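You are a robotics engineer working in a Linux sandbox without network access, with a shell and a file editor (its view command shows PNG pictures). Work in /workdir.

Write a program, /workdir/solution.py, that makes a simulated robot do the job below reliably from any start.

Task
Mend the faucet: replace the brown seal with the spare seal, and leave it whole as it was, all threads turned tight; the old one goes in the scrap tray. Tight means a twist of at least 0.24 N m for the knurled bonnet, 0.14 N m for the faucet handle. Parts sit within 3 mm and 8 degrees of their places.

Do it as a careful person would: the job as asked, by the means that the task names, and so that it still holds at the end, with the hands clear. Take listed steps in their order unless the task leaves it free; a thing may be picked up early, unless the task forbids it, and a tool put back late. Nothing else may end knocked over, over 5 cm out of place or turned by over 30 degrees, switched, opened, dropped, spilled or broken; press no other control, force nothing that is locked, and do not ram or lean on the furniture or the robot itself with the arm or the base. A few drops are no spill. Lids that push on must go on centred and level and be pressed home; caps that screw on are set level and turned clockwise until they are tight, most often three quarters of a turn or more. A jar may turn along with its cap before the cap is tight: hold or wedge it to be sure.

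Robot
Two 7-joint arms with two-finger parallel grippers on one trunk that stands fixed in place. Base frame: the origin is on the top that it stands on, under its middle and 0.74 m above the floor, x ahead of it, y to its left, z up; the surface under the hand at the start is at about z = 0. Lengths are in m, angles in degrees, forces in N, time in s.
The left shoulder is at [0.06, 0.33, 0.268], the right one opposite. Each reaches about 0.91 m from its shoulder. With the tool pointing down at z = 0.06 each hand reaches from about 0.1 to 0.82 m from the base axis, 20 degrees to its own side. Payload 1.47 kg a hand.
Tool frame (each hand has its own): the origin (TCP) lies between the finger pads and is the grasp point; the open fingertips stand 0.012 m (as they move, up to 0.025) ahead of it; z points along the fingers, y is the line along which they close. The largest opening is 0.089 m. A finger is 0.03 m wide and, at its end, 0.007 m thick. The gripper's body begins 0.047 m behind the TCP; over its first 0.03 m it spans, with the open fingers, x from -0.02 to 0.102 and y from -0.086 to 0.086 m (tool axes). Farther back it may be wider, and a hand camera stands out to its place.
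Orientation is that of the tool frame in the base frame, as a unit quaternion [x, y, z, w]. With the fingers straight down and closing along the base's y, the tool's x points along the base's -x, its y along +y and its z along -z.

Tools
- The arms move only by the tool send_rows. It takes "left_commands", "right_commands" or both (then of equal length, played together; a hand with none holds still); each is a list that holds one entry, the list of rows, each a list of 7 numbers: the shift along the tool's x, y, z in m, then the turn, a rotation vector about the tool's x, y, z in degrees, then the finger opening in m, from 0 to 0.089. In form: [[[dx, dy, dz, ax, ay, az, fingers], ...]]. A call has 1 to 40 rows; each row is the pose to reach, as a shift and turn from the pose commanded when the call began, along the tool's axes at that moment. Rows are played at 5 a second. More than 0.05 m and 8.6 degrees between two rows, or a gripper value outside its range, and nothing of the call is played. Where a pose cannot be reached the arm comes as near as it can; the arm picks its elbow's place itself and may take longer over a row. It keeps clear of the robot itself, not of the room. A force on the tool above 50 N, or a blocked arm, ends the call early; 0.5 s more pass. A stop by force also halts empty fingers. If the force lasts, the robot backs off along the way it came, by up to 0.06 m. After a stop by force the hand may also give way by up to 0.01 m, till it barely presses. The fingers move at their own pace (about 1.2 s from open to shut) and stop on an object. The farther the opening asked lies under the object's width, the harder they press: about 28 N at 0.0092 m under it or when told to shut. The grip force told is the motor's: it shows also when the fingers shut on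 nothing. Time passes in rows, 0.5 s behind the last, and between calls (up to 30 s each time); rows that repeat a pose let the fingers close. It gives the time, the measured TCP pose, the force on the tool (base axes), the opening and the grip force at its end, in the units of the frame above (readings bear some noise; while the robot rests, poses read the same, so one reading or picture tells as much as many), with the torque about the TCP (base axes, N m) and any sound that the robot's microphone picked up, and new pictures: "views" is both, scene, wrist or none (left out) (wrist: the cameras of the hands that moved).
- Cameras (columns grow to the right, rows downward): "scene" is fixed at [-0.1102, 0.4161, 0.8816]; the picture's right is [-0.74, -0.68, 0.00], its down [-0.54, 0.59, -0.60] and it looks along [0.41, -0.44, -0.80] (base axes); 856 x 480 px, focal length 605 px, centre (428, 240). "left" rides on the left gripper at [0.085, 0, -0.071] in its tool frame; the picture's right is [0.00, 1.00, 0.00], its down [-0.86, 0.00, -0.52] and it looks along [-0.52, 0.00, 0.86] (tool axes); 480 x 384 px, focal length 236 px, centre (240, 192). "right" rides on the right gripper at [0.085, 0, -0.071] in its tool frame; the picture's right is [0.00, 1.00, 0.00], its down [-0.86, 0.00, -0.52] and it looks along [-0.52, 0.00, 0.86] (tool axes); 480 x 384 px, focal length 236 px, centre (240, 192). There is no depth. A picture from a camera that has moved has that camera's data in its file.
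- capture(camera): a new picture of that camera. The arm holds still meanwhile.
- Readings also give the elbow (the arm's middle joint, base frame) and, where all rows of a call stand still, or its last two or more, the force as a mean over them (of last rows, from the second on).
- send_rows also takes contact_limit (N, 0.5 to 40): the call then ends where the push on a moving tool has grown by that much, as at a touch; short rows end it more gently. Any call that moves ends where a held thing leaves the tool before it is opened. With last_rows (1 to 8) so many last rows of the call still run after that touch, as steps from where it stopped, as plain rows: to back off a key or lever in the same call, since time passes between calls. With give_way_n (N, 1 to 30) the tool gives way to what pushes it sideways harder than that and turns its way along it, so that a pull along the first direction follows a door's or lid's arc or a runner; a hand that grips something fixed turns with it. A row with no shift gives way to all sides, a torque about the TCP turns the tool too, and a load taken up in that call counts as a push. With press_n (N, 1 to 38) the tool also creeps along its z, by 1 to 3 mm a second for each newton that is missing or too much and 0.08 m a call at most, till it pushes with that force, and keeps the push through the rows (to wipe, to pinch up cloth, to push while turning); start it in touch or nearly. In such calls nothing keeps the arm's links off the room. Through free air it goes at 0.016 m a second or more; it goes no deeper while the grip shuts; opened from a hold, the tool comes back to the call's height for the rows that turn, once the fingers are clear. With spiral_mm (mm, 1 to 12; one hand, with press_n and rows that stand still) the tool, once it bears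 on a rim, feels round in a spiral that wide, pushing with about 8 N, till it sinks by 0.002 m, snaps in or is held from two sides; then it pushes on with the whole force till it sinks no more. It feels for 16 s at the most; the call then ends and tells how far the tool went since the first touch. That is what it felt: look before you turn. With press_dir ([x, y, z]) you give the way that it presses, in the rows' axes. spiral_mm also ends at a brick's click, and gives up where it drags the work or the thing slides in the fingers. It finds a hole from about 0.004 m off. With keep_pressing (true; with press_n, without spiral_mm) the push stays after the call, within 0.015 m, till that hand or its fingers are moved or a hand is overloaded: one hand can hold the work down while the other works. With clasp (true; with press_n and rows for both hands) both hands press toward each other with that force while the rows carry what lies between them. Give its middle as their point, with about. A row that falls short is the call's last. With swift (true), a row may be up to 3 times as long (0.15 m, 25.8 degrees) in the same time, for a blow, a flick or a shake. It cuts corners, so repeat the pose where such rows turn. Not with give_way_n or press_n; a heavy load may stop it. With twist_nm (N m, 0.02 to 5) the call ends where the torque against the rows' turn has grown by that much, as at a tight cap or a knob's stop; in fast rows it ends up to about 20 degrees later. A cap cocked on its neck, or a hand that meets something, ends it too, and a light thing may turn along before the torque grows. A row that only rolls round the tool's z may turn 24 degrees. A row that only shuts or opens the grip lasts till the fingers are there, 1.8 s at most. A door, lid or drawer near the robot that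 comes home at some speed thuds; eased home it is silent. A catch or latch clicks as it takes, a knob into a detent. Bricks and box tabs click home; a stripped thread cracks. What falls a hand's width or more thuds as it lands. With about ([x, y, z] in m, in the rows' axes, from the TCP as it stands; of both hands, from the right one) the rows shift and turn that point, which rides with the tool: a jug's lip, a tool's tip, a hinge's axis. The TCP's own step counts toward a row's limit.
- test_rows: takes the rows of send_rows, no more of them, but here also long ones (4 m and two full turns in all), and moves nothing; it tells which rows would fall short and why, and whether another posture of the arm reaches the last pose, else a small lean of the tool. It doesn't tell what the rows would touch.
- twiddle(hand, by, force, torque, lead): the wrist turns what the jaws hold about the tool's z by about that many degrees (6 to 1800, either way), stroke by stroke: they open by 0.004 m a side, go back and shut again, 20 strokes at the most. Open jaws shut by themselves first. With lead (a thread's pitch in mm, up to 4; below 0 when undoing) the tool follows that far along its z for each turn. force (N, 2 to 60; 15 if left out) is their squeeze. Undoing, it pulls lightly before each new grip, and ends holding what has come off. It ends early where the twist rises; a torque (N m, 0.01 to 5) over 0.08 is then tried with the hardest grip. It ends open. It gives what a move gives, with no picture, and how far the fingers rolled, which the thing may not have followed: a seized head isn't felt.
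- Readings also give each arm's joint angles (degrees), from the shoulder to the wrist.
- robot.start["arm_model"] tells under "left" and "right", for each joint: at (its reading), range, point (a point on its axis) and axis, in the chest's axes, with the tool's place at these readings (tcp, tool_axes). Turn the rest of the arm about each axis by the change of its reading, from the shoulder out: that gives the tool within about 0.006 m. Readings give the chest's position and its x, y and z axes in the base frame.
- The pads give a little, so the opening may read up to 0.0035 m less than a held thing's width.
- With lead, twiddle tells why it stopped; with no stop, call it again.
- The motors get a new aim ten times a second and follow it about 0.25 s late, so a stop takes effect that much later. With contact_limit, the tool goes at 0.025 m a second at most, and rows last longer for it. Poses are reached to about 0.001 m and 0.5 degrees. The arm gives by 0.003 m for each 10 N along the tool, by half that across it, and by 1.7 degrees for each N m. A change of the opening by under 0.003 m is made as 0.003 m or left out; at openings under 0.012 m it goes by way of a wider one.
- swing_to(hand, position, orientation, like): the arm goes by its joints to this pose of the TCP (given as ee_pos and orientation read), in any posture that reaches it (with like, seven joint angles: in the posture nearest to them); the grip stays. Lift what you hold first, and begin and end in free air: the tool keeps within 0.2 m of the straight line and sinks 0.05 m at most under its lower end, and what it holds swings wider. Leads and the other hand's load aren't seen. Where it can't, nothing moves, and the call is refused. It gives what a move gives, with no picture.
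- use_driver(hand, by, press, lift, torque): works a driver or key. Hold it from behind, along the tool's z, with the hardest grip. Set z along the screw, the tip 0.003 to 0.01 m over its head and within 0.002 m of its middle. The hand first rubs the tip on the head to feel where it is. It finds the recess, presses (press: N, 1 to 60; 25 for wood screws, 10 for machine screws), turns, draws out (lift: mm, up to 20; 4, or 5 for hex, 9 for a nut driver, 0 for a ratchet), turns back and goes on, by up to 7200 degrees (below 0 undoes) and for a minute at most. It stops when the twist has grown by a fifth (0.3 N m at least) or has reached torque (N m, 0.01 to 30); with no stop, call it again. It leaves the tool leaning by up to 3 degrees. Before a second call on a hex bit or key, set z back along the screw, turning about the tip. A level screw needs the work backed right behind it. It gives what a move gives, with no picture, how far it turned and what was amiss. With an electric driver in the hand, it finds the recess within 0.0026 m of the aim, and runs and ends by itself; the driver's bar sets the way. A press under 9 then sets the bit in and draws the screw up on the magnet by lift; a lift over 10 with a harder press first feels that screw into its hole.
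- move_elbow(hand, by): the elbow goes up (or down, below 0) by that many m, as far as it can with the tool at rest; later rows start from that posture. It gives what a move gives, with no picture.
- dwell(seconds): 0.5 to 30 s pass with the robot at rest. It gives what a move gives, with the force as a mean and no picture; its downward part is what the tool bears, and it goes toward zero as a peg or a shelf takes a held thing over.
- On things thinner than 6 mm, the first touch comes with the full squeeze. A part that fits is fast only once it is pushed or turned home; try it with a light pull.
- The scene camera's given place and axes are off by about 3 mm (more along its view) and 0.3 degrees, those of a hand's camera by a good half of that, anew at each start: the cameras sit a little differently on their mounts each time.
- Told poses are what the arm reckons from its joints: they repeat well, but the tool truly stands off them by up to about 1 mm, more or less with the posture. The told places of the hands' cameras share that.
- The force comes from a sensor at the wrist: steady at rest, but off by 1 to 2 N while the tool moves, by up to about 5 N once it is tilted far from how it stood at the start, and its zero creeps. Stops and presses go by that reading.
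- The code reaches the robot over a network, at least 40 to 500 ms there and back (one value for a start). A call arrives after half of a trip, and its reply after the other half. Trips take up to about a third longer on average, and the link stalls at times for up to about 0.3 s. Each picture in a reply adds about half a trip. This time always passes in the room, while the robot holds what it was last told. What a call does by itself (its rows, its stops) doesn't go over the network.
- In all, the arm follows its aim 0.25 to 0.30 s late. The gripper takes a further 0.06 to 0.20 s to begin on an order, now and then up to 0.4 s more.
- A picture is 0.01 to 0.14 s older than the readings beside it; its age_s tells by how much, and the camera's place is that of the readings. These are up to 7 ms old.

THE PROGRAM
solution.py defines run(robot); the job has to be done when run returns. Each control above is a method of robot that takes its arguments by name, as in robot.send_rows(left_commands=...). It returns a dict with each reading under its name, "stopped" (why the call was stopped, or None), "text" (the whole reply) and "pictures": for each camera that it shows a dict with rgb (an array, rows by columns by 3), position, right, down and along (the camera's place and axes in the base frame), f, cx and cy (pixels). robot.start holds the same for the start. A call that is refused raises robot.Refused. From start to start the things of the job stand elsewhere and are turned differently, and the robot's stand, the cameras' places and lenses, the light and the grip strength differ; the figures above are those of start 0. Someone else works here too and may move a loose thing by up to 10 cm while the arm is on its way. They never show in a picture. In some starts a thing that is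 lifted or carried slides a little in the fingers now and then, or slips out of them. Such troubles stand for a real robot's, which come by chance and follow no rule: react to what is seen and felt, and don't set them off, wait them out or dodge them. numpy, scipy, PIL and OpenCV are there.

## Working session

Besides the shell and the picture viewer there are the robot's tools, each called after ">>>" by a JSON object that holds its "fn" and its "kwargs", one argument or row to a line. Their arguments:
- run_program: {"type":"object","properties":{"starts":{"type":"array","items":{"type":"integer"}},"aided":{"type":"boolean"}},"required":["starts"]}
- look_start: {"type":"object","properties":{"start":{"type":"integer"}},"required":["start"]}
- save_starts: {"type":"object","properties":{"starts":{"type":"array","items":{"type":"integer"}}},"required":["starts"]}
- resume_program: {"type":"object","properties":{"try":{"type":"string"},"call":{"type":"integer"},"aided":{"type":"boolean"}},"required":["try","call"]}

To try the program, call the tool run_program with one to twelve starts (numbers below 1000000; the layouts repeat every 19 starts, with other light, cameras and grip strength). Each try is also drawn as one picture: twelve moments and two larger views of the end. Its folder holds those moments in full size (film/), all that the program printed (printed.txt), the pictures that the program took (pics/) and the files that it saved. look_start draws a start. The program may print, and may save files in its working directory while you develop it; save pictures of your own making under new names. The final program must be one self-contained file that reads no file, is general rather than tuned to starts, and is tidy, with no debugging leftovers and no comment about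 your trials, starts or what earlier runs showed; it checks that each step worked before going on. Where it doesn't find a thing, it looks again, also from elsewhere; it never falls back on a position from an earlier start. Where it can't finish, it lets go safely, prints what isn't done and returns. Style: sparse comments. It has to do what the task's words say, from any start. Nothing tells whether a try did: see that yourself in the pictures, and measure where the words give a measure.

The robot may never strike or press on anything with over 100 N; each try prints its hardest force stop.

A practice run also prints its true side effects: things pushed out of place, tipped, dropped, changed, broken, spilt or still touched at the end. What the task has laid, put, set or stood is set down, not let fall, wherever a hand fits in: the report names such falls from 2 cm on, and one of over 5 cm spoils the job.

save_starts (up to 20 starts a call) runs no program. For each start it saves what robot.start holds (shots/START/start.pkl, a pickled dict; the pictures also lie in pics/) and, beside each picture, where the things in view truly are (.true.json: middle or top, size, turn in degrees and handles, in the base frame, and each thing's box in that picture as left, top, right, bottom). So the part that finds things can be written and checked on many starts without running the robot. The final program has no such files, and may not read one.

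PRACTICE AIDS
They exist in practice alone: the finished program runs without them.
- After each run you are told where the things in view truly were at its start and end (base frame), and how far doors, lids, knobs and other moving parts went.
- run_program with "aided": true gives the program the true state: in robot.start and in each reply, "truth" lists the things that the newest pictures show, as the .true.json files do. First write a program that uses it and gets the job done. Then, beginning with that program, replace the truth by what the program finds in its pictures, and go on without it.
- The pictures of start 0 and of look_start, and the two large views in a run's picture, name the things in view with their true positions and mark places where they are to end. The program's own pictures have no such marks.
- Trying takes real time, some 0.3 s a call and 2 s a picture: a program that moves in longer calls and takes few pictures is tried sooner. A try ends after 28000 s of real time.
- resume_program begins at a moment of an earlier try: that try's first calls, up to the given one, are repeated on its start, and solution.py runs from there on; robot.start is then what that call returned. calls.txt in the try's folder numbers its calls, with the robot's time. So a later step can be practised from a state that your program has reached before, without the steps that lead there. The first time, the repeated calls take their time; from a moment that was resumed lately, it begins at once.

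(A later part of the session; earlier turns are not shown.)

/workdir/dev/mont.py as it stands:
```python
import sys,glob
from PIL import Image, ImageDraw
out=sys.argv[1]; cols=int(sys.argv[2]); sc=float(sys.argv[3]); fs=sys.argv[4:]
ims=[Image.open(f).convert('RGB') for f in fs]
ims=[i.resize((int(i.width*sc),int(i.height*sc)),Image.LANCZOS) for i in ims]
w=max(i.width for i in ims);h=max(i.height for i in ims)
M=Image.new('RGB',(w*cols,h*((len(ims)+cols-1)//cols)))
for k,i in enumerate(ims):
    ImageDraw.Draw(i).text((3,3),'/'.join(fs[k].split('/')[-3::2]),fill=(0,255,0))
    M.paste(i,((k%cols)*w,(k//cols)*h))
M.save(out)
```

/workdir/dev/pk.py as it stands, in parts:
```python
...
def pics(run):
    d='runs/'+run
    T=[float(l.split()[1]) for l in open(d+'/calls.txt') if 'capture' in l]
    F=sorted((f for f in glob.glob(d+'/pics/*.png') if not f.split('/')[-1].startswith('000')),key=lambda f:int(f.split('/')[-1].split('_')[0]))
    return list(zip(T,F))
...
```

```bash
cd /workdir && cmp solution.py runs/060_start707/solution.py && echo same && python3 - <<'EOF'
import sys; sys.path.insert(0,'dev'); import pk
for s in (707,708,709,710,711,712,713,714,715,716,719,720):
    P=pk.pics(f'060_start{s}')[11:]
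    print(s,len(P),'' if len(P)==12 and s!=713 else ' '.join(f"{round(t)}:{f.split('/')[-1][:-4].replace('_left','L').replace('_right','R')}" for t,f in P))
EOF
```

```text
same
707 12 
708 12 
709 12 
710 31 85:067L 123:089L 219:152L 326:219L 354:237L 368:242R 443:284R 452:287R 462:292R 470:296L 533:326L 571:347L 576:350L 584:353L 598:357L 601:360L 603:362L 605:364L 607:366L 610:368L 616:371R 618:373R 621:375R 628:379L 636:385L 644:388L 656:391L 666:398L 679:406L 718:430L 870:498L
711 13 88:067L 117:089L 228:159L 338:225L 365:243L 379:248R 452:288R 456:291R 463:295R 470:299L 533:327L 574:349L 744:426L
712 39 93:068L 125:091L 232:156L 351:226L 381:243L 396:249R 481:290R 498:295R 508:300R 516:304L 584:332L 633:358L 673:381L 678:384L 694:390L 734:409L 740:412L 749:415L 801:435L 822:445L 827:448L 836:451L 850:455L 853:457L 856:459L 858:462L 860:464L 864:466L 870:469R 872:471R 875:473R 886:478L 892:481L 905:487L 916:490L 921:493L 930:496L 980:516L 1160:596L
713 12 90:067L 135:092L 239:158L 354:227L 383:244L 397:250R 476:291R 482:295R 490:299L 559:330L 603:353L 754:420L
714 32 78:067L 106:089L 198:155L 308:236L 312:239L 326:245L 339:249L 340:251L 342:253L 344:256L 346:258L 348:260L 354:263R 355:265R 358:267R 369:290L 378:308L 384:312L 391:315L 432:333L 468:359L 472:362L 479:365L 531:388L 544:394R 611:432R 619:435R 628:439R 635:443L 697:472L 736:495L 876:560L
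715 36 81:067L 110:089L 208:158L 313:226L 338:243L 352:249R 421:288R 429:292R 439:296R 446:300L 511:331L 548:353L 550:355L 552:357L 554:359L 557:361L 559:363L 566:366R 568:368R 572:371R 580:375L 584:378L 597:383L 609:389L 614:392L 621:395L 643:406L 646:409L 673:427L 715:447L 739:461L 744:464L 751:468L 792:485L 834:507L 1005:593L
716 13 79:066L 106:088L 198:152L 306:225L 332:243L 345:249R 417:290R 426:293R 435:298R 443:302L 512:336L 549:356L 702:430L
719 28 85:067L 112:087L 139:103L 166:123L 272:194L 385:265L 412:282L 426:287R 497:326R 503:330R 512:335L 532:344L 537:347L 545:351L 557:355L 560:357L 562:359L 564:361L 567:363L 570:366L 576:369R 578:371R 580:373R 589:377L 617:395L 680:423L 722:446L 897:534L
720 12 
```

```bash
cd /workdir && cmp solution.py runs/060_start707/solution.py && echo same && ls runs/060_start713/pics | tail -30 && for s in 710 712 714 715 719; do echo == $s; ls runs/060_start$s/pics | grep png | tr '\n' ' '; echo; cat runs/060_start$s/printed.txt | tail -8; done
```

```text
same
026_right.json
026_right.png
031_right.json
031_right.png
039_left.json
039_left.png
067_left.json
067_left.png
092_left.json
092_left.png
158_left.json
158_left.png
227_left.json
227_left.png
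244_left.json
244_left.png
250_right.json
250_right.png
291_right.json
291_right.png
295_right.json
295_right.png
299_left.json
299_left.png
330_left.json
330_left.png
353_left.json
353_left.png
420_left.json
420_left.png
== 710
000_left.png 000_right.png 000_scene.png 005_left.png 007_left.png 009_left.png 012_left.png 014_left.png 017_left.png 022_right.png 024_right.png 027_right.png 032_right.png 040_left.png 067_left.png 089_left.png 152_left.png 219_left.png 237_left.png 242_right.png 284_right.png 287_right.png 292_right.png 296_left.png 326_left.png 347_left.png 350_left.png 353_left.png 357_left.png 360_left.png 362_left.png 364_left.png 366_left.png 368_left.png 371_right.png 373_right.png 375_right.png 379_left.png 385_left.png 388_left.png 391_left.png 398_left.png 406_left.png 430_left.png 498_left.png 
The faucet is mended.
== 712
000_left.png 000_right.png 000_scene.png 005_left.png 007_left.png 009_left.png 012_left.png 015_left.png 017_left.png 022_right.png 025_right.png 027_right.png 032_right.png 041_left.png 068_left.png 091_left.png 156_left.png 226_left.png 243_left.png 249_right.png 290_right.png 295_right.png 300_right.png 304_left.png 332_left.png 358_left.png 381_left.png 384_left.png 390_left.png 409_left.png 412_left.png 415_left.png 435_left.png 445_left.png 448_left.png 451_left.png 455_left.png 457_left.png 459_left.png 462_left.png 464_left.png 466_left.png 469_right.png 471_right.png 473_right.png 478_left.png 481_left.png 487_left.png 490_left.png 493_left.png 496_left.png 516_left.png 596_left.png 
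The faucet is mended.
== 714
000_left.png 000_right.png 000_scene.png 005_left.png 007_left.png 009_left.png 012_left.png 014_left.png 016_left.png 021_right.png 024_right.png 026_right.png 031_right.png 039_left.png 067_left.png 089_left.png 155_left.png 236_left.png 239_left.png 245_left.png 249_left.png 251_left.png 253_left.png 256_left.png 258_left.png 260_left.png 263_right.png 265_right.png 267_right.png 290_left.png 308_left.png 312_left.png 315_left.png 333_left.png 359_left.png 362_left.png 365_left.png 388_left.png 394_right.png 432_right.png 435_right.png 439_right.png 443_left.png 472_left.png 495_left.png 560_left.png 
The faucet is mended.
== 715
000_left.png 000_right.png 000_scene.png 005_left.png 007_left.png 009_left.png 012_left.png 014_left.png 017_left.png 022_right.png 024_right.png 027_right.png 032_right.png 039_left.png 067_left.png 089_left.png 158_left.png 226_left.png 243_left.png 249_right.png 288_right.png 292_right.png 296_right.png 300_left.png 331_left.png 353_left.png 355_left.png 357_left.png 359_left.png 361_left.png 363_left.png 366_right.png 368_right.png 371_right.png 375_left.png 378_left.png 383_left.png 389_left.png 392_left.png 395_left.png 406_left.png 409_left.png 427_left.png 447_left.png 461_left.png 464_left.png 468_left.png 485_left.png 507_left.png 593_left.png 
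The faucet is mended.
== 719
000_left.png 000_right.png 000_scene.png 005_left.png 007_left.png 009_left.png 012_left.png 014_left.png 017_left.png 022_right.png 024_right.png 026_right.png 031_right.png 039_left.png 067_left.png 087_left.png 103_left.png 123_left.png 194_left.png 265_left.png 282_left.png 287_right.png 326_right.png 330_right.png 335_left.png 344_left.png 347_left.png 351_left.png 355_left.png 357_left.png 359_left.png 361_left.png 363_left.png 366_left.png 369_right.png 371_right.png 373_right.png 377_left.png 395_left.png 423_left.png 446_left.png 534_left.png 
The faucet is mended.
```

View /workdir/runs/060_start713/pics/291_right.png

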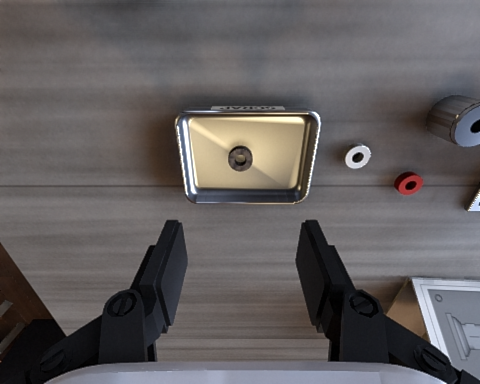

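```bash
cd /workdir && R=runs/060_start && python3 dev/mont.py pics/z1.png 4 0.9 ${R}710/pics/296_left.png ${R}710/pics/326_left.png ${R}710/pics/347_left.png ${R}710/pics/398_left.png ${R}712/pics/358_left.png ${R}712/pics/384_left.png ${R}712/pics/445_left.png ${R}712/pics/493_left.png ${R}714/pics/155_left.png ${R}714/pics/236_left.png ${R}714/pics/312_left.png ${R}714/pics/362_left.png && python3 dev/mont.py pics/z2.png 4 0.9 ${R}715/pics/331_left.png ${R}715/pics/353_left.png ${R}715/pics/389_left.png ${R}715/pics/464_left.png ${R}719/pics/103_left.png ${R}719/pics/335_left.png ${R}719/pics/344_left.png ${R}719/pics/377_left.png; ls pics/z1.png pics/z2.png; for s in 710 712 714 715 719; do echo == $s; grep -n -i -E "left the tool|leaves|slip|thud|slid|fell" ${R}$s/calls.txt | cut -c1-260 | head -10; done; head -5 ${R}710/calls.txt | cut -c1-300
```

```text
pics/z1.png
pics/z2.png
== 710
== 712
== 714
== 715
== 719
1 3.1 s swing_to
2 4.4 s send_rows
3 6.1 s swing_to
4 6.2 s capture
5 8.6 s swing_to
```

View /workdir/pics/z1.png

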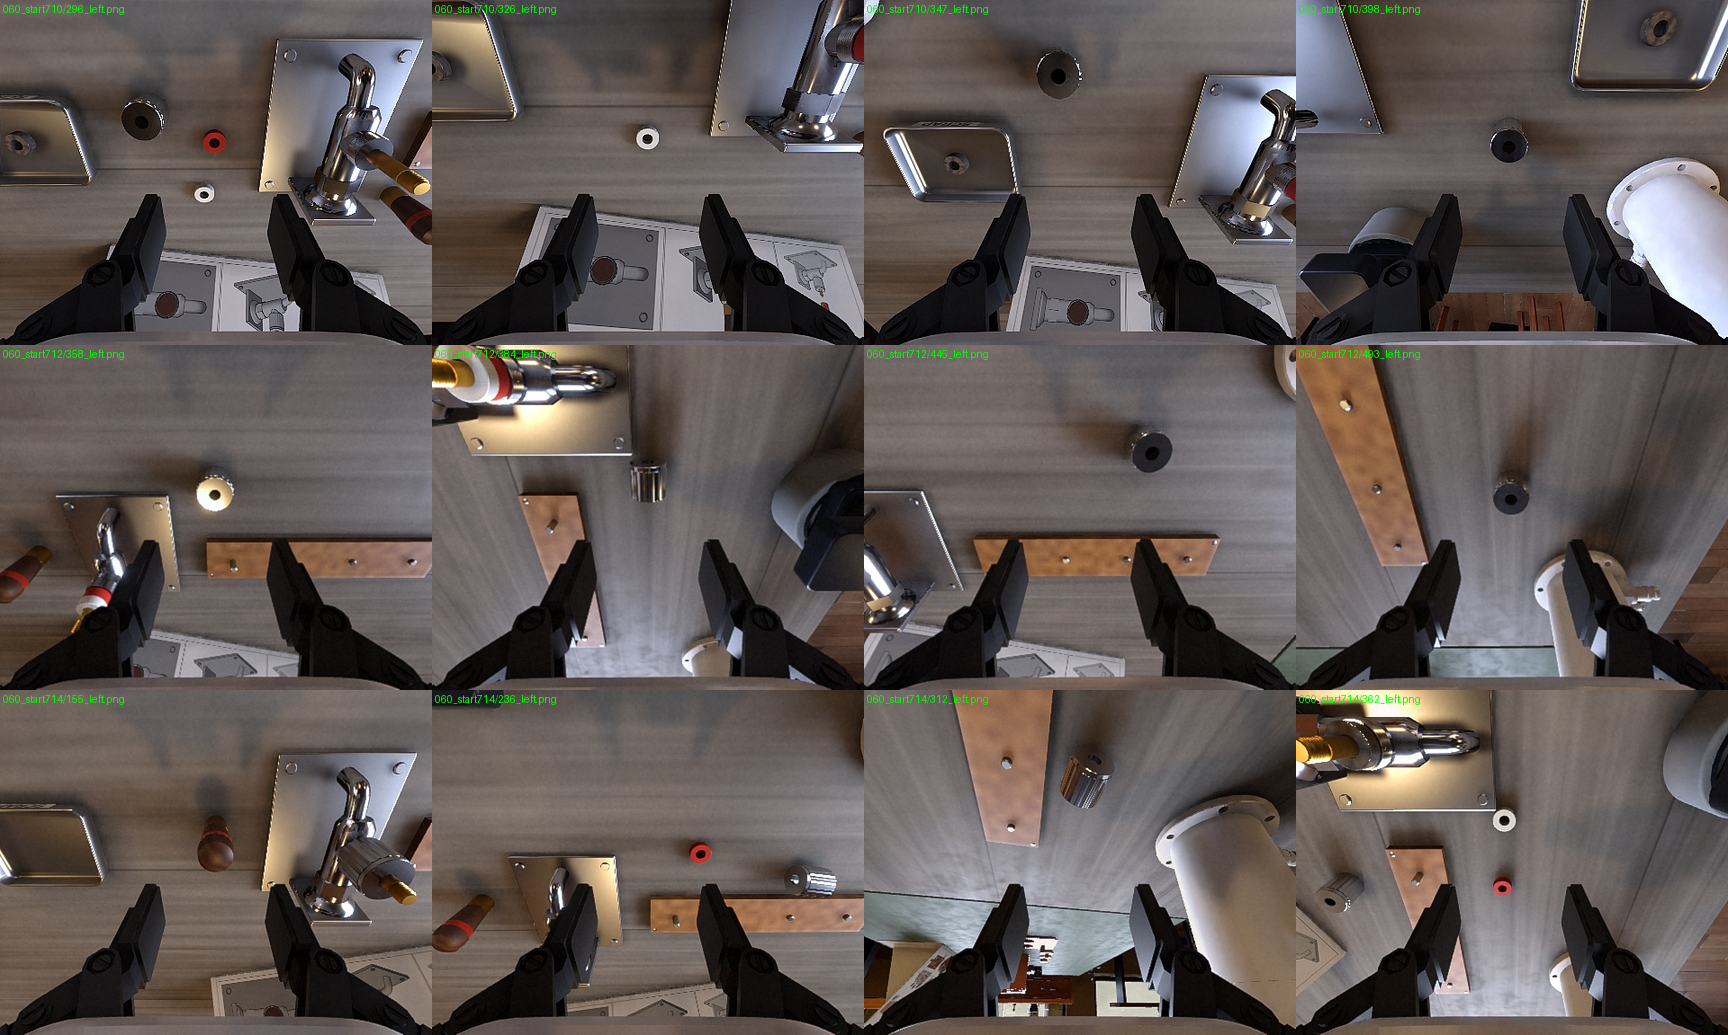

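View /workdir/pics/z2.png

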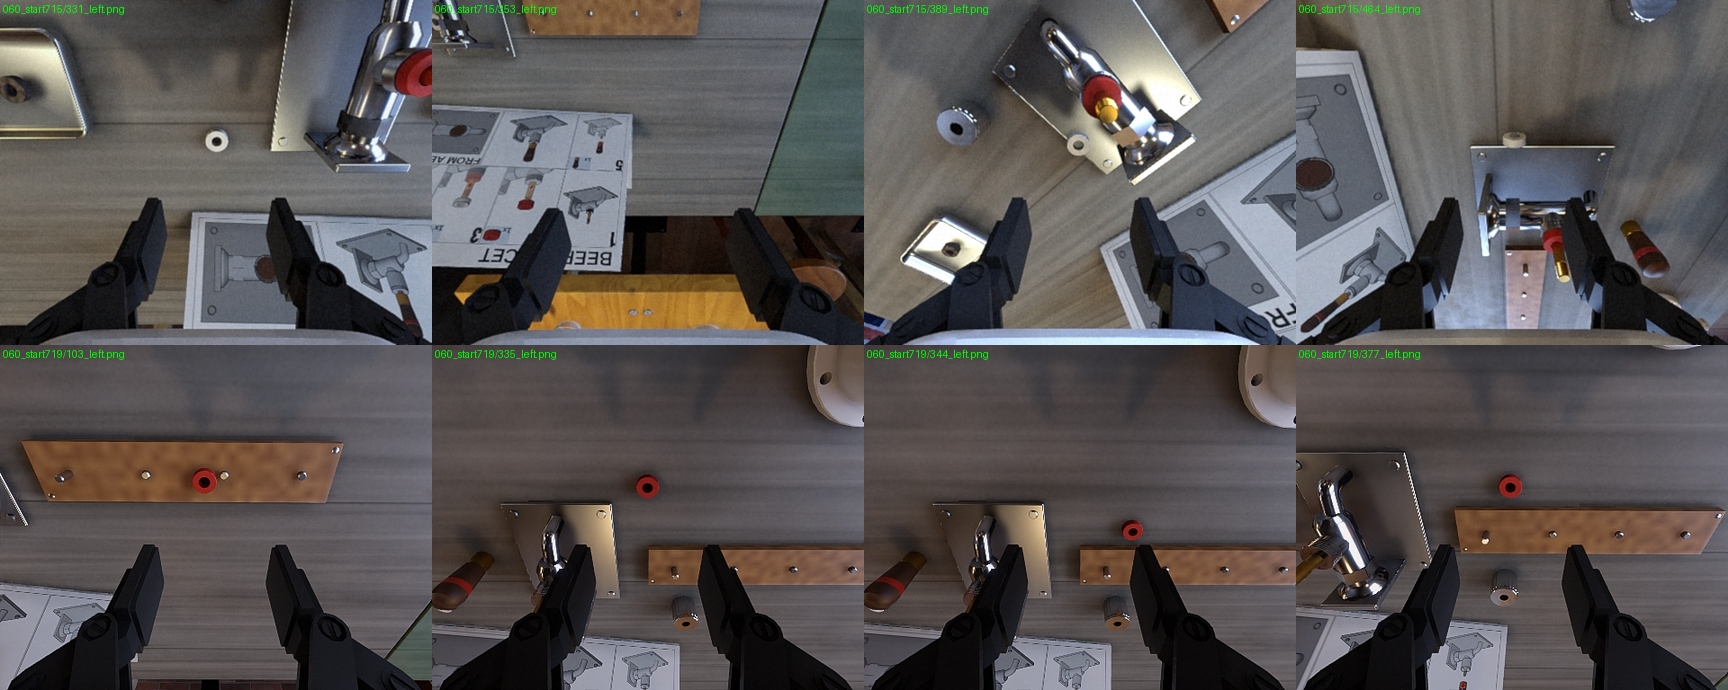

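```bash
cd /workdir && ls runs/060_start710 runs/060_start710/film && cat solution.py
```

```text
runs/060_start710:
calls.txt
film
film.png
pics
printed.txt
solution.py

runs/060_start710/film:
00_0s.png
01_38s.png
02_74s.png
03_119s.png
04_170s.png
05_238s.png
06_333s.png
07_462s.png
08_636s.png
09_749s.png
10_880s.png
11_1012s.png
"""Replaces the faucet's brown seal with the spare one and puts the faucet together again."""

from collections import namedtuple
from contextlib import suppress
from dataclasses import dataclass
from functools import partial
from itertools import product

import cv2
import numpy as np
from scipy import ndimage
from scipy.spatial.transform import Rotation

UP = np.array([0.0, 0.0, 1.0])
OPEN = 0.089
SPINDLE_TOP = 0.116
PLATE_TOP = 0.006
BOARD_TOP = 0.010
FAUCET_BLOCKS = np.array([      # opposite corners, from the foot of the spindle's axis
    [(-0.060, -0.007, 0.008), (-0.030, 0.007, 0.050)],      # spout
    [(-0.030, -0.014, 0.031), (0.050, 0.014, 0.058)],       # body
    [(0.050, -0.028, 0.006), (0.068, 0.028, 0.076)],        # flange
    [(-0.014, -0.014, 0.058), (0.014, 0.014, 0.094)],       # neck
    [(-0.007, -0.007, 0.094), (0.007, 0.007, SPINDLE_TOP)]])
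TRAY_SIZE = (0.09, 0.12, 0.02)
TRAY_FLOOR = 0.004


@dataclass(frozen=True)
class Part:
    """A round part. Heights count from its own bottom; seat is that bottom's height on the faucet."""

    name: str
    profile: tuple      # (height, radius) pairs
    holes: tuple        # radii of the openings in its bottom and its top
    colour: str
    seat: float
    grip: float         # height of the TCP over its bottom
    tight: float = 0.0  # the twist that its thread needs

    @property
    def height(self):
        return self.profile[-1][0]

    @property
    def radius(self):
        return max(radius for _, radius in self.profile)

    @property
    def waist(self):
        """The height at which it is widest."""
        return float(np.mean([height for height, radius in self.profile if radius == self.radius]))

    @property
    def box(self):
        """Opposite corners of the room that it takes up when it stands."""
        return np.array([(-self.radius, -self.radius, 0.0), (self.radius, self.radius, self.height)])

    @property
    def hang(self):
        """How far it can hang below the TCP after sliding in the fingers."""
        return self.height + 0.025

    def resting(self, axis):
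        """The height of its middle over what it rests on."""
        return self.height / 2 if abs(axis[2]) > 0.5 else self.radius


HANDLE = Part("faucet handle", ((0, 0.0105), (0.016, 0.0108), (0.046, 0.0148), (0.060, 0.0152),
                                (0.066, 0.0132), (0.070, 0.009)), (0.005, 0), "wood", 0.105, 0.055, 0.14)
BONNET = Part("knurled bonnet", ((0, 0.0173), (0.031, 0.0173), (0.033, 0.0165)), (0.013, 0.0055),
              "chrome", 0.064, 0.034, 0.24)
RING = Part("white pressure ring", ((0, 0.0115), (0.008, 0.0115)), (0.0053, 0.0053), "white", 0.085, 0.0265)
OLD_SEAL = Part("brown seal", ((0, 0.0115), (0.009, 0.0115)), (0.005, 0.005), "brown", 0.076, 0.0265)
SPARE = Part("spare seal", OLD_SEAL.profile, OLD_SEAL.holes, "red", 0.076, 0.0265)
SEALS = (OLD_SEAL, SPARE)

Sighting = namedtuple("Sighting", "score centre axis level")


class Unfinished(Exception):
    """The job cannot go on."""


class Dropped(Exception):
    """The held part has left the fingers."""


def ramp(value, low, high):
    return np.clip((value - low) / (high - low), 0, 1)


def heading(degrees):
    angle = np.radians(degrees)
    return np.stack([np.cos(angle), np.sin(angle), np.zeros_like(angle)], -1)


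def bearing(vector):
    return float(np.degrees(np.arctan2(vector[1], vector[0])))


def flat(point):
    return np.array([point[0], point[1], 0.0])


def apart(a, b):
    """The level distance between points."""
    return np.linalg.norm((np.asarray(a) - b)[..., :2], axis=-1)


def lattice(span, step):
    """Level offsets on a square grid."""
    line = np.arange(-span, span + step / 2, step)
    x, y = np.meshgrid(line, line)
    return np.stack([x.ravel(), y.ravel(), np.zeros(x.size)], -1)


# Seeing

RECOGNISED = {HANDLE: 0.5, BONNET: 0.52, RING: 0.62, OLD_SEAL: 0.45, SPARE: 0.6}
CELL = 0.003
MAP = np.stack(np.meshgrid(np.arange(-0.12, 0.62, CELL), np.arange(-0.6, 0.62, CELL), [0.0], indexing="ij"),
               -1)[:, :, 0]


class View:
    """A wrist picture, its colours taken relative to the table's."""

    def __init__(self, picture):
        self.origin = np.array(picture["position"], float)
        self.axes = np.array([picture["right"], picture["down"], picture["along"]], float)
        self.focal = picture["f"]
        self.middle = np.array([picture["cx"], picture["cy"]]) - 0.5
        self.finger_row = int(picture["cy"] + 0.12 * self.focal)
        tone = np.log(cv2.GaussianBlur(np.asarray(picture["rgb"], np.float32), (0, 0), 0.8) + 8)
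        tone -= np.median(tone[:self.finger_row:3, ::3].reshape(-1, 3), 0)
        light, red, yellow = tone.mean(2), tone[..., 0] - tone[..., 1], tone[..., 1] - tone[..., 2]
        self.tone = np.dstack([0.7 * light, red, yellow])
        self.slope = np.stack([cv2.Sobel(self.tone, -1, *order, scale=0.125) for order in ((1, 0), (0, 1))], -1)
        self.edges = np.sqrt((self.slope ** 2).sum((2, 3)))
        dx, dy = self.slope[..., 0], self.slope[..., 1]
        power = self.edges ** 2 + (2.5 * np.median(self.edges[:self.finger_row:3, ::3])) ** 2
        self.run = (dx * dx - dy * dy).sum(2) / power, (2 * dx * dy).sum(2) / power
        self.open = np.ones_like(light)
        not_red = ramp(-red, -0.6, -0.35)
        self.colours = {
            "red": ramp(red, 0.5, 0.9),
            "white": ramp(light, -0.17, 0.03) * not_red,
            "brown": ramp(-light, -0.15, 0.07) * not_red,
            "wood": np.maximum(ramp(red + yellow, 0.2, 0.5) * ramp(-light, 0.0, 0.3),
                               ramp(np.hypot(red, yellow), 0.6, 0.9)),
            "chrome": ramp(cv2.blur(self.edges, (3, 3)), 0.03, 0.12) * not_red,
            "cork": ramp(red + yellow, 0.25, 0.4) * ramp(light, -0.7, -0.4) * ramp(-red, -0.7, -0.55),
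        }

    def hide(self, boxes):
        """Blanks what these boxes cover."""
        covered = np.zeros(self.edges.shape, np.uint8)
        for box in boxes:
            corners = np.array(list(product(*box.T)))
            if ((corners - self.origin) @ self.axes[2]).min() > 0.02:
                cv2.fillConvexPoly(covered, cv2.convexHull(self.pixel(corners).round().astype(np.int32)), 1)
        covered = cv2.dilate(covered, None, iterations=2) > 0
        for image in (self.open, self.slope, *self.run, *self.colours.values()):
            image[covered] = 0

    def pixel(self, points):
        local = (points - self.origin) @ self.axes.T
        return self.middle + self.focal * local[..., :2] / np.maximum(local[..., 2:], 1e-3)

    def on_table(self):
        """The point of the table that each pixel shows."""
        rows, columns = np.indices(self.edges.shape)
        rays = np.dstack([columns - self.middle[0], rows - self.middle[1], np.full(rows.shape, self.focal)]) @ self.axes
        return self.origin - rays * self.origin[2] / np.minimum(rays[..., 2:], -1.0)

    @staticmethod
    def read(image, pixels, outside=0.0):
        grid = np.asarray(pixels, np.float32).reshape(-1, pixels.shape[-2], 2)
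        values = cv2.remap(image.astype(np.float32), grid, None, cv2.INTER_LINEAR, borderValue=outside)
        return values.reshape(pixels.shape[:-1])

    def sample(self, image, points, outside=0.0):
        return self.read(image, self.pixel(points), outside)

    def edge_across(self, pixels, normals):
        """How strong an edge runs through these pixels square to the normals, 0 to 1."""
        square = 0
        for channel in range(3):
            dx, dy = (self.read(self.slope[:, :, channel, k], pixels) for k in range(2))
            square = square + (dx * normals[..., 0] + dy * normals[..., 1]) ** 2
        return np.tanh(np.sqrt(square) / 0.12)

    def alignment(self, pixels, normals):
        """How well even faint edges at these pixels lie square to the normals, -1 to 1."""
        x, y = normals[..., 0], normals[..., 1]
        return self.read(self.run[0], pixels) * (x * x - y * y) + self.read(self.run[1], pixels) * 2 * x * y

    def change(self, earlier):
        """How much each pixel differs from an earlier view from the same place; edges may shift by a pixel."""
        grid = earlier.pixel(self.on_table()).astype(np.float32)
        old = cv2.remap(earlier.tone, grid, None, cv2.INTER_LINEAR, borderMode=cv2.BORDER_REPLICATE)
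        excess = self.tone - np.clip(self.tone, cv2.erode(old, None), cv2.dilate(old, None))
        return np.tanh(np.linalg.norm(excess, axis=2) / 0.3)


def best(sightings):
    return max(sightings, key=lambda sighting: sighting.score, default=None)


def circles(rings, centre, axis):
    """Points on circles given as (offset along the axis, radius)."""
    side = np.cross(axis, UP) if abs(axis[2]) < 0.9 else np.array([1.0, 0.0, 0.0])
    turn = heading(np.arange(0.0, 360.0, 12.0))[:, :2] @ np.array([side, np.cross(axis, side)])
    return np.concatenate([centre + offset * axis + radius * turn for offset, radius in rings])


def contour(pixels, count):
    """Evenly spaced points and outward normals on the hull of these pixels."""
    hull = cv2.convexHull(pixels.astype(np.float32))[:, 0]
    hull = np.vstack([hull, hull[:1]])
    length = np.r_[0, np.cumsum(np.linalg.norm(np.diff(hull, axis=0), axis=1))]
    marks = np.linspace(0, length[-1], count, endpoint=False)
    points = np.stack([np.interp(marks, length, hull[:, k]) for k in range(2)], -1)
    along = np.roll(points, -1, 0) - np.roll(points, 1, 0)
    return points, along[:, ::-1] * [1, -1] / np.linalg.norm(along, axis=1, keepdims=True)


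def likeness(view, part, centre, axis, offsets):
    """Scores the part's edges, hole and colour against the picture, for each offset from centre."""
    shifts = (view.pixel(centre + offsets) - view.pixel(centre))[:, None]
    sight = view.origin - centre
    facing = sight @ axis / np.linalg.norm(sight)
    margin = max(1.5, 0.003 * view.focal / np.linalg.norm(sight))
    colour = view.colours[part.colour]

    def trace(rings, image):
        points, normals = contour(view.pixel(circles([(h - part.height / 2, r) for h, r in rings], centre, axis)), 40)
        points = points + shifts
        edge = 0.75 * view.alignment(points, normals) + 0.25 * view.edge_across(points, normals)
        contrast = view.read(image, points - margin * normals) - view.read(image, points + margin * normals)
        return edge.mean(1), contrast.mean(1)

    outline, contrast = trace(part.profile, colour)
    if part is HANDLE:
        return (outline + contrast) / 2
    end, upright = int(facing > 0), abs(axis[2]) > 0.5
    rim = trace([part.profile[-end]], colour)[0]
    hole, darkness = trace([(end * part.height, part.holes[end])], -view.tone[..., 0])
    shown = ramp(abs(facing), 0.15, 0.5)
    scores, weights = [outline, rim, hole, np.tanh(darkness / 0.3)], [1.0, 0.6 * shown, 0.5 * shown, 0.4 * shown]
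    top = (circles([(part.height / 2, 0.008)], centre, UP) if upright
           else centre + UP * (part.radius - 0.001) + lattice(part.height / 4, part.height / 12))
    top = view.pixel(top) + shifts
    if part is not BONNET:
        return np.average(scores, 0, weights) * (0.4 + 0.6 * view.read(colour, top).mean(1))
    if upright:
        # Its side then mirrors the table.
        return np.average(scores, 0, [0.3, 1.0] + weights[2:])
    knurl = view.pixel(centre + 0.01 * axis) - view.pixel(centre)
    stripes = -view.alignment(top, knurl / np.linalg.norm(knurl)).mean(1)
    return np.average(scores + [stripes, contrast], 0, weights + [0.7, 0.7])


def attitudes(part):
    """The ways in which the part's axis can point when it rests on a flat top."""
    ends_differ = part.holes[0] != part.holes[1]
    lying = list(heading(np.arange(0.0, 360.0 if ends_differ else 180.0, 15.0)))
    return [UP] + ([-UP] if part is BONNET else []) + lying


def fit(part, views, guess, level, axes, span):
    """The best sighting of the part within span of guess, resting at the height level; views may disagree a little."""
    wide, near = lattice(span, 0.0015), lattice(0.0024, 0.0002)
    side = round(len(wide) ** 0.5)

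    def shown(centre):
        return np.array([view.sample(view.open, centre + lattice(0.01, 0.005), 1.0).mean() + 0.01 for view in views])

    def rough(axis):
        centre = flat(guess) + UP * (level + part.resting(axis))
        scores = np.mean([ndimage.maximum_filter(likeness(view, part, centre, axis, wide).reshape(side, side),
                                                 min(len(views), 3)) for view in views], 0)
        return Sighting(scores.max(), centre + wide[scores.argmax()], axis, level)

    def fine(centre, axis):
        scores, weights = np.array([likeness(view, part, centre, axis, near) for view in views]), shown(centre)
        score = scores.max(1) @ (weights > 0.3) / max(weights[weights > 0.3].sum(), 0.3 + 0.55 * len(views), 1.0)
        return Sighting(score, centre + np.average(near[scores.argmax(1)], 0, weights), axis, level)

    turns = Rotation.from_euler("z", [0, -3, 3, -6, 6], degrees=True)
    return best(fine(sighting.centre, axis) for sighting in sorted(map(rough, axes), key=lambda s: -s.score)[:5]
                for axis in (turns.apply(sighting.axis) if abs(sighting.axis[2]) < 0.5 else [sighting.axis]))


def peaks(evidence, radius):
    """Places on the map where the evidence forms a blob of about this radius, strongest first."""
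    narrow, wide = (ndimage.gaussian_filter(evidence, k * radius / CELL, mode="constant") for k in (0.6, 1.6))
    blobs = narrow - wide
    tops = (blobs == ndimage.maximum_filter(blobs, 9)) & (blobs > 0.03)
    return MAP[tops][np.argsort(-blobs[tops])]


def find_faucet(views):
    """The faucet, by its handle standing high over the table."""
    head = MAP + UP * (HANDLE.seat + HANDLE.grip)
    evidence = np.mean([view.sample(view.colours["wood"], head) for view in views], 0) ** 2
    return best(fit(HANDLE, views, place, HANDLE.seat, [UP], 0.015) for place in peaks(evidence, HANDLE.radius)[:6])


def find_loose(part, views, guess):
    """The part near guess, on the table or on something as high as the cork board."""
    low = fit(part, views, guess, 0.0, attitudes(part), 0.025 + part.height / 5)
    high = fit(part, views, low.centre, BOARD_TOP, attitudes(part), 0.012)
    around = circles([(0.0, part.radius + 0.006)], flat(high.centre) + UP * BOARD_TOP, UP)
    cork = np.mean([view.sample(view.colours["cork"], around) for view in views])
    return high if high.score - low.score > 0.25 / len(views) ** 2 * (0.5 - cork) else low


def likely_places(part, views, before):
    """Where the part may lie: the spare seal shows by its colour, any other by what differs from earlier views."""
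    evidence = []
    for view, earlier in zip(views, before):
        image = view.colours["red"].copy() if part is SPARE else view.change(earlier)
< truncated lines 346-1012 >
...inward
                break
        hand.follow([high, (*high, 0.0)], step=0.02)

    def sweep(self, part, aheads=(-0.024, 0.004, 0.032)):
        """Brings out a flat part that lies under the faucet's body: one hand pushes it through to the other."""
        self.rake(self.right, part, 0.0, product(aheads, [-0.005]))
        self.rake(self.left, part, part.height, product(aheads, [0.015]))

    def shift(self, part, views, sighting):
        """Takes a part from wherever it lies toward where it is wanted, turning it upright where it can."""
        self.standing.discard(part)
        self.places[part] = flat(sighting.centre)
        ahead, aside = (sighting.centre - self.faucet)[:2]
        tries = len(self.missed(part, sighting.centre))
        if tries == 1:
            self.make_room([sighting.centre])
        # On the faucet's plate, rakes and grips take turns; near the body the rake comes first.
        if self.on_plate(sighting.centre) and abs(ahead) < 0.06 and (tries + (abs(aside) < 0.036)) % 2:
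            self.misses.append((part, sighting.centre, self.faucet))
            if abs(aside) < 0.008:
                self.sweep(part, [ahead])
            else:
                self.rake(self.left if aside > 0 else self.right, part, 2 * part.resting(sighting.axis),
                          [(ahead, abs(aside) + 0.004)])
            return
        for hand in self.hands_for(part, sighting.centre):
            spots = (self.free_spots if hand is self.left else self.destinations)(part, sighting.centre)
            plan = self.plan_shift(hand, part, views, sighting, spots)
            if plan:
                break
        else:
            self.misses.append((part, sighting.centre, self.faucet))
            return
        way, pose, ends = plan
        hand.opening = loose_fit(part) + 0.004
        try:
            if hand.follow(way) and self.seize(hand, part, sighting, pose[0][2]):
                if self.set_down(hand, ends + [pose]) is not pose and part is not OLD_SEAL:
                    self.standing.add(part)
            else:
                self.misses.append((part, sighting.centre, fingertips(part, pose)))
        except Dropped:
            self.places[part] = flat(hand.held_centre())
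            self.back_off()

    def make_ready(self, part):
        """Sees to it that the part stands upright on a free spot; gives the place of its axis."""
        for _ in range(16):
            views, sighting = self.find(part)
            seen = flat(sighting.centre)
            if part in self.standing and sighting.axis[2] > 0.5 and apart(seen, self.places[part]) < 0.015:
                return self.places[part].copy() if apart(seen, self.places[part]) < 0.002 else seen
            self.shift(part, views, sighting)
        raise Unfinished(f"the {part.name} could not be stood up")

    def take(self, part):
        """Picks a part up straight, knowing where its axis lies in the fingers."""
        hand = self.left
        for _ in range(5):
            place = self.make_ready(part)
            hand.opening = loose_fit(part) + 0.004
            held = self.hover(hand, [(place + UP * part.grip, 0 if part is HANDLE else 90, 0)])
            if held and hand.touch(part.grip, 4.0, 0.005):
                hand.to_height(hand.at[2] + 0.002)
            if held and part is HANDLE:
                hand.settle(place)
            held = held and hand.at[2] < part.grip + 0.005 and hand.grip(part)
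            if held and part is not HANDLE:
                # Each grip slides the part to the middle along the line on which the fingers close.
                place[0] = hand.at[0]
                hand.fingers(loose_fit(part))
                hand.roll_to(0)
                if part is SPARE:
                    hand.fingers(SOFT_GRIP, part)
                else:
                    held = hand.grip(part)
            self.standing.discard(part)
            if held:
                hand.note(np.array([place[0], hand.at[1], part.height / 2]))
                del self.places[part]
                return
            self.spoilt_spots.append(place)
            self.back_off()
        raise Unfinished(f"the {part.name} could not be picked up")

    def back_off(self):
        for hand in (self.left, self.right):
            if not hand.parked:
                hand.fingers(max(hand.opening, 0.05))
                hand.to_height(max(hand.pos[2], 0.16), step=0.02)

    # On the faucet

    def descend(self, hand, axis, height, opening):
        """Comes down the faucet's axis with this opening; True if it gets to the height."""
        if apart(hand.pos, axis) > 0.01 and not self.hover(hand, [(axis + height * UP, 0, 0)]):
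            raise Unfinished("the faucet is out of reach")
        hand.fingers(opening)
        hand.go(axis + hand.pos[2] * UP, 0, 0)
        return not hand.touch(height, 4.0, 0.005) or hand.at[2] < height + 0.003

    def feel_part(self, hand, part, axis):
        """Lowers the fingertips on both sides of the spindle; gives the height of the part's bottom, if it is there.

        The spare seal is pushed home on the way.
        """
        start = SPINDLE_TOP + part.height + 0.032
        self.descend(hand, axis, start, max(hand.opening, loose_fit(part)))
        self.descend(hand, axis, part.seat + part.height + 0.005, 0.015)
        home = part.seat + part.height + tip_reach(0.015)
        for beyond in (0.005, 0.008, 0.012):    # the arm's give turns these into ever firmer pushes
            if part is SPARE and hand.at[2] > home + 0.0012:
                hand.touch(home - beyond, 30.0, 0.001)
        bottom = hand.at[2] - tip_reach(0.015) - part.height
        hand.to_height(hand.at[2] + 0.004)
        return bottom if bottom > part.seat - (0.002 if part is BONNET else 0.004) else None

    def hold_on_faucet(self, hand, part, axis, bottom):
        """Grips a part that sits on the faucet with its bottom at this height; high up it may hang askew."""
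        excess = 0.016 * (bottom > part.seat + 0.012)
        if not (self.descend(hand, axis, bottom + part.grip, loose_fit(part) + excess) and hand.grip(part, excess)):
            raise Dropped
        hand.note(axis + UP * (bottom + part.height / 2))

    def regrip(self, part, yaw):
        """Opens, turns the wrist alone to this yaw and grips again; gives the twist sensor's zero."""
        hand = self.left
        hand.fingers(loose_fit(part))
        hand.roll_to(yaw)
        hand.settle(self.faucet)
        zero = hand.twist
        if not hand.grip(part):
            raise Dropped
        hand.note(self.faucet + UP * (hand.at[2] - part.grip + part.height / 2))
        return zero

    def thread_holds(self):
        """A light pull tells whether the held part is on its thread."""
        hand = self.left
        height = hand.pos[2]
        if not hand.touch(height + 0.007, 4.5, 0.003):
            return False
        hand.to_height(height, step=0.004)
        return True

    def lift_off(self, hand, part, axis, bottom):
        """Takes hold of the topmost part on the faucet and brings it clear of the spindle."""
        self.hold_on_faucet(hand, part, axis, bottom)
        for _ in range(18):
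            if not (part.tight and self.thread_holds()):
                break
            hand.go(hand.pos + 0.0007 * UP, 180, turn=20.0)
            self.regrip(part, 0)
        clear = max(SPINDLE_TOP + part.hang + 0.002, hand.pos[2] + 0.002)
        if not (hand.wring(clear) if part in SEALS else not hand.touch(clear, 15.0, 0.005)):
            raise Dropped

    def lost(self, hand, part, axis):
        """After a slip: the height of the part's bottom if it is on the spindle, else None."""
        below = flat(hand.held_centre())
        self.back_off()
        bottom = self.feel_part(hand, part, axis)
        if bottom is None and apart(below, axis) > 0.07:
            self.places[part] = below
        return bottom

    def take_off(self, hand, part, axis, bottom):
        """Takes a part off the faucet and sets it down, unless it slips out on the way."""
        for _ in range(6):
            spots = self.destinations(part, self.faucet)
            try:
                self.lift_off(self.use(hand), part, axis, bottom)
                self.mounted.remove(part)
                self.put_away(hand, spots)
                return
            except Dropped:
                bottom = self.lost(hand, part, axis)
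                self.mounted = [other for other in self.mounted if other is not part] + [part] * (bottom is not None)
                if bottom is None:
                    return
        raise Unfinished(f"the {part.name} does not come off")

    def set_aside(self, part):
        self.take_off(self.left, part, self.faucet, part.seat)
        self.make_ready(part)

    def scrap(self, part):
        self.locate_tray()
        axis = self.feel_axis(self.right, part)
        self.take_off(self.right, part, self.faucet if axis is None else axis, part.seat)
        with suppress(Unfinished):      # the faucet is put together even if the old seal stays lost
            for _ in range(12):
                views, sighting = self.find(part)
                self.places[part] = flat(sighting.centre)
                self.locate_tray()
                self.scrapped = self.in_tray(sighting.centre)
                if self.scrapped:
                    return
                self.shift(part, views, sighting)
        self.withdraw()

    def line_up(self, part):
        """Brings the held part over the spindle; gives the height of the TCP over the part's bottom."""
        hand = self.left
        grip = hand.hold[2] + part.height / 2
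        over = self.faucet + UP * (SPINDLE_TOP + 0.01 + part.height / 2) - tool_axes(0) @ hand.hold
        if not hand.follow(self.route(hand.pose(), (over, 0, 0), part)):
            return None
        hand.settle(self.faucet, hand.hold)
        return grip

    def push_on(self, seal, grip):
        """Starts the seal on the spindle in a soft grip, then works it down in a hard one."""
        hand = self.left
        hand.touch(SPINDLE_TOP + grip - 0.005, 3.0, 0.0015)
        hand.to_height(hand.at[2] - 0.004, step=0.001)
        hand.fingers(0.0, seal)
        if hand.width < 0.0195:     # with the spindle in it, it would stay round
            return False
        hand.wring(seal.seat + grip + 0.004)
        return True

    def slip_on(self, part, grip):
        """Feels the held part's hole down the spindle with light straight touches."""
        hand = self.left
        offsets = lattice(0.003, 0.0002)
        chance = np.exp(-(offsets ** 2).sum(1) / (2 * 0.001 ** 2))
        for attempt in range(16):
            hand.touch(part.seat + grip - 0.004, 5.0, 0.0025)
            tried, bottom = flat(hand.held_centre()) - self.faucet, hand.at[2] - grip
            if part.tight:
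                if self.thread_holds():
                    return True
            elif bottom < (part.seat if attempt < 5 else SPINDLE_TOP - 0.017) + 0.008:
                return True
            else:
                hand.to_height(hand.at[2] + 0.004)
            chance *= 1 - 0.9 * np.exp(-((offsets - tried) ** 2).sum(1) / (2 * 0.0006 ** 2))
            hand.go(hand.pos + flat(self.faucet + offsets[chance.argmax()] - hand.held_centre()))
        return False

    def screw_tight(self, part):
        """Half turns until the twist rises, then small steps until it is well above what the part needs."""
        hand = self.left
        height, slack = hand.at[2], 5
        for _ in range(14):
            zero, above = self.regrip(part, 180), 0
            while hand.yaw > -10 and (slack < 5 or hand.yaw > 1):
                if slack < 5:
                    hand.go(yaw=hand.yaw - 3)
                    twist = hand.twist - zero
                    slack = 0 if twist > 0.06 else slack + 1
                    above = above + 1 if twist > 1.15 * part.tight else 0
                    if above > 5 or twist > 1.45 * part.tight:
                        return True
                elif not hand.go(flat(hand.pos) + UP * (height - 0.002 * (hand.yaw > 179)), 0,
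                                 turn=10.0, twist_nm=0.07):
                    slack, height = 0, hand.pos[2]
            height = hand.at[2]
        return False

    def mount(self, part):
        """Brings a loose part onto the spindle; gives the height of its bottom there, or None."""
        hand = self.left
        spots = self.free_spots(part, self.faucet)
        try:
            self.take(part)
            grip = self.line_up(part)
            if not (grip and (self.push_on if part is SPARE else self.slip_on)(part, grip)):
                hand.touch(max(hand.pos[2], SPINDLE_TOP + part.hang + 0.002), 15.0, 0.005)
                self.put_away(hand, spots)
                return None
        except Dropped:
            return self.lost(hand, part, self.faucet)
        return self.feel_part(hand, part, self.faucet)

    def put_on(self, part):
        hand = self.use(self.left)
        for _ in range(8):
            bottom = self.mount(part)
            if bottom is None:
                continue
            self.mounted.append(part)
            tight = True
            if part.tight:
                try:
                    self.hold_on_faucet(hand, part, self.faucet, bottom)
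                    tight = self.screw_tight(part)
                except Dropped:
                    tight = False
                bottom = self.feel_part(hand, part, self.faucet) or part.seat
            if tight and bottom < part.seat + 0.0025:
                return
            self.take_off(hand, part, self.faucet, bottom)
        raise Unfinished(f"the {part.name} does not go home")

    def withdraw(self):
        """Sets down whatever is still held and parks both arms."""
        for hand in (self.left, self.right):
            with suppress(Dropped):
                if hand.part:
                    hand.touch(0.02)
        self.back_off()
        self.use(self.left)
        self.use(self.right)


def run(robot):
    job = Job(robot)
    steps = [("find the faucet", job.locate_faucet), ("lay the spare seal ready", partial(job.make_ready, SPARE)),
             *[(f"take the {part.name} off", partial(job.set_aside, part)) for part in (HANDLE, BONNET, RING)],
             ("take the brown seal off", partial(job.scrap, OLD_SEAL)),
             *[(f"put the {part.name} on", partial(job.put_on, part)) for part in (SPARE, RING, BONNET, HANDLE)]]
    try:
        while steps:
            steps[0][1]()
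            del steps[0]
    except (Unfinished, robot.Refused) as reason:
        print(f"Stopped: {reason}.")
    with suppress(robot.Refused):
        job.withdraw()
    undone = [name for name, _ in steps] + ["put the brown seal in the scrap tray"] * (not job.scrapped)
    print(f"Not done: {', '.join(undone)}." if undone else "The faucet is mended.")
```

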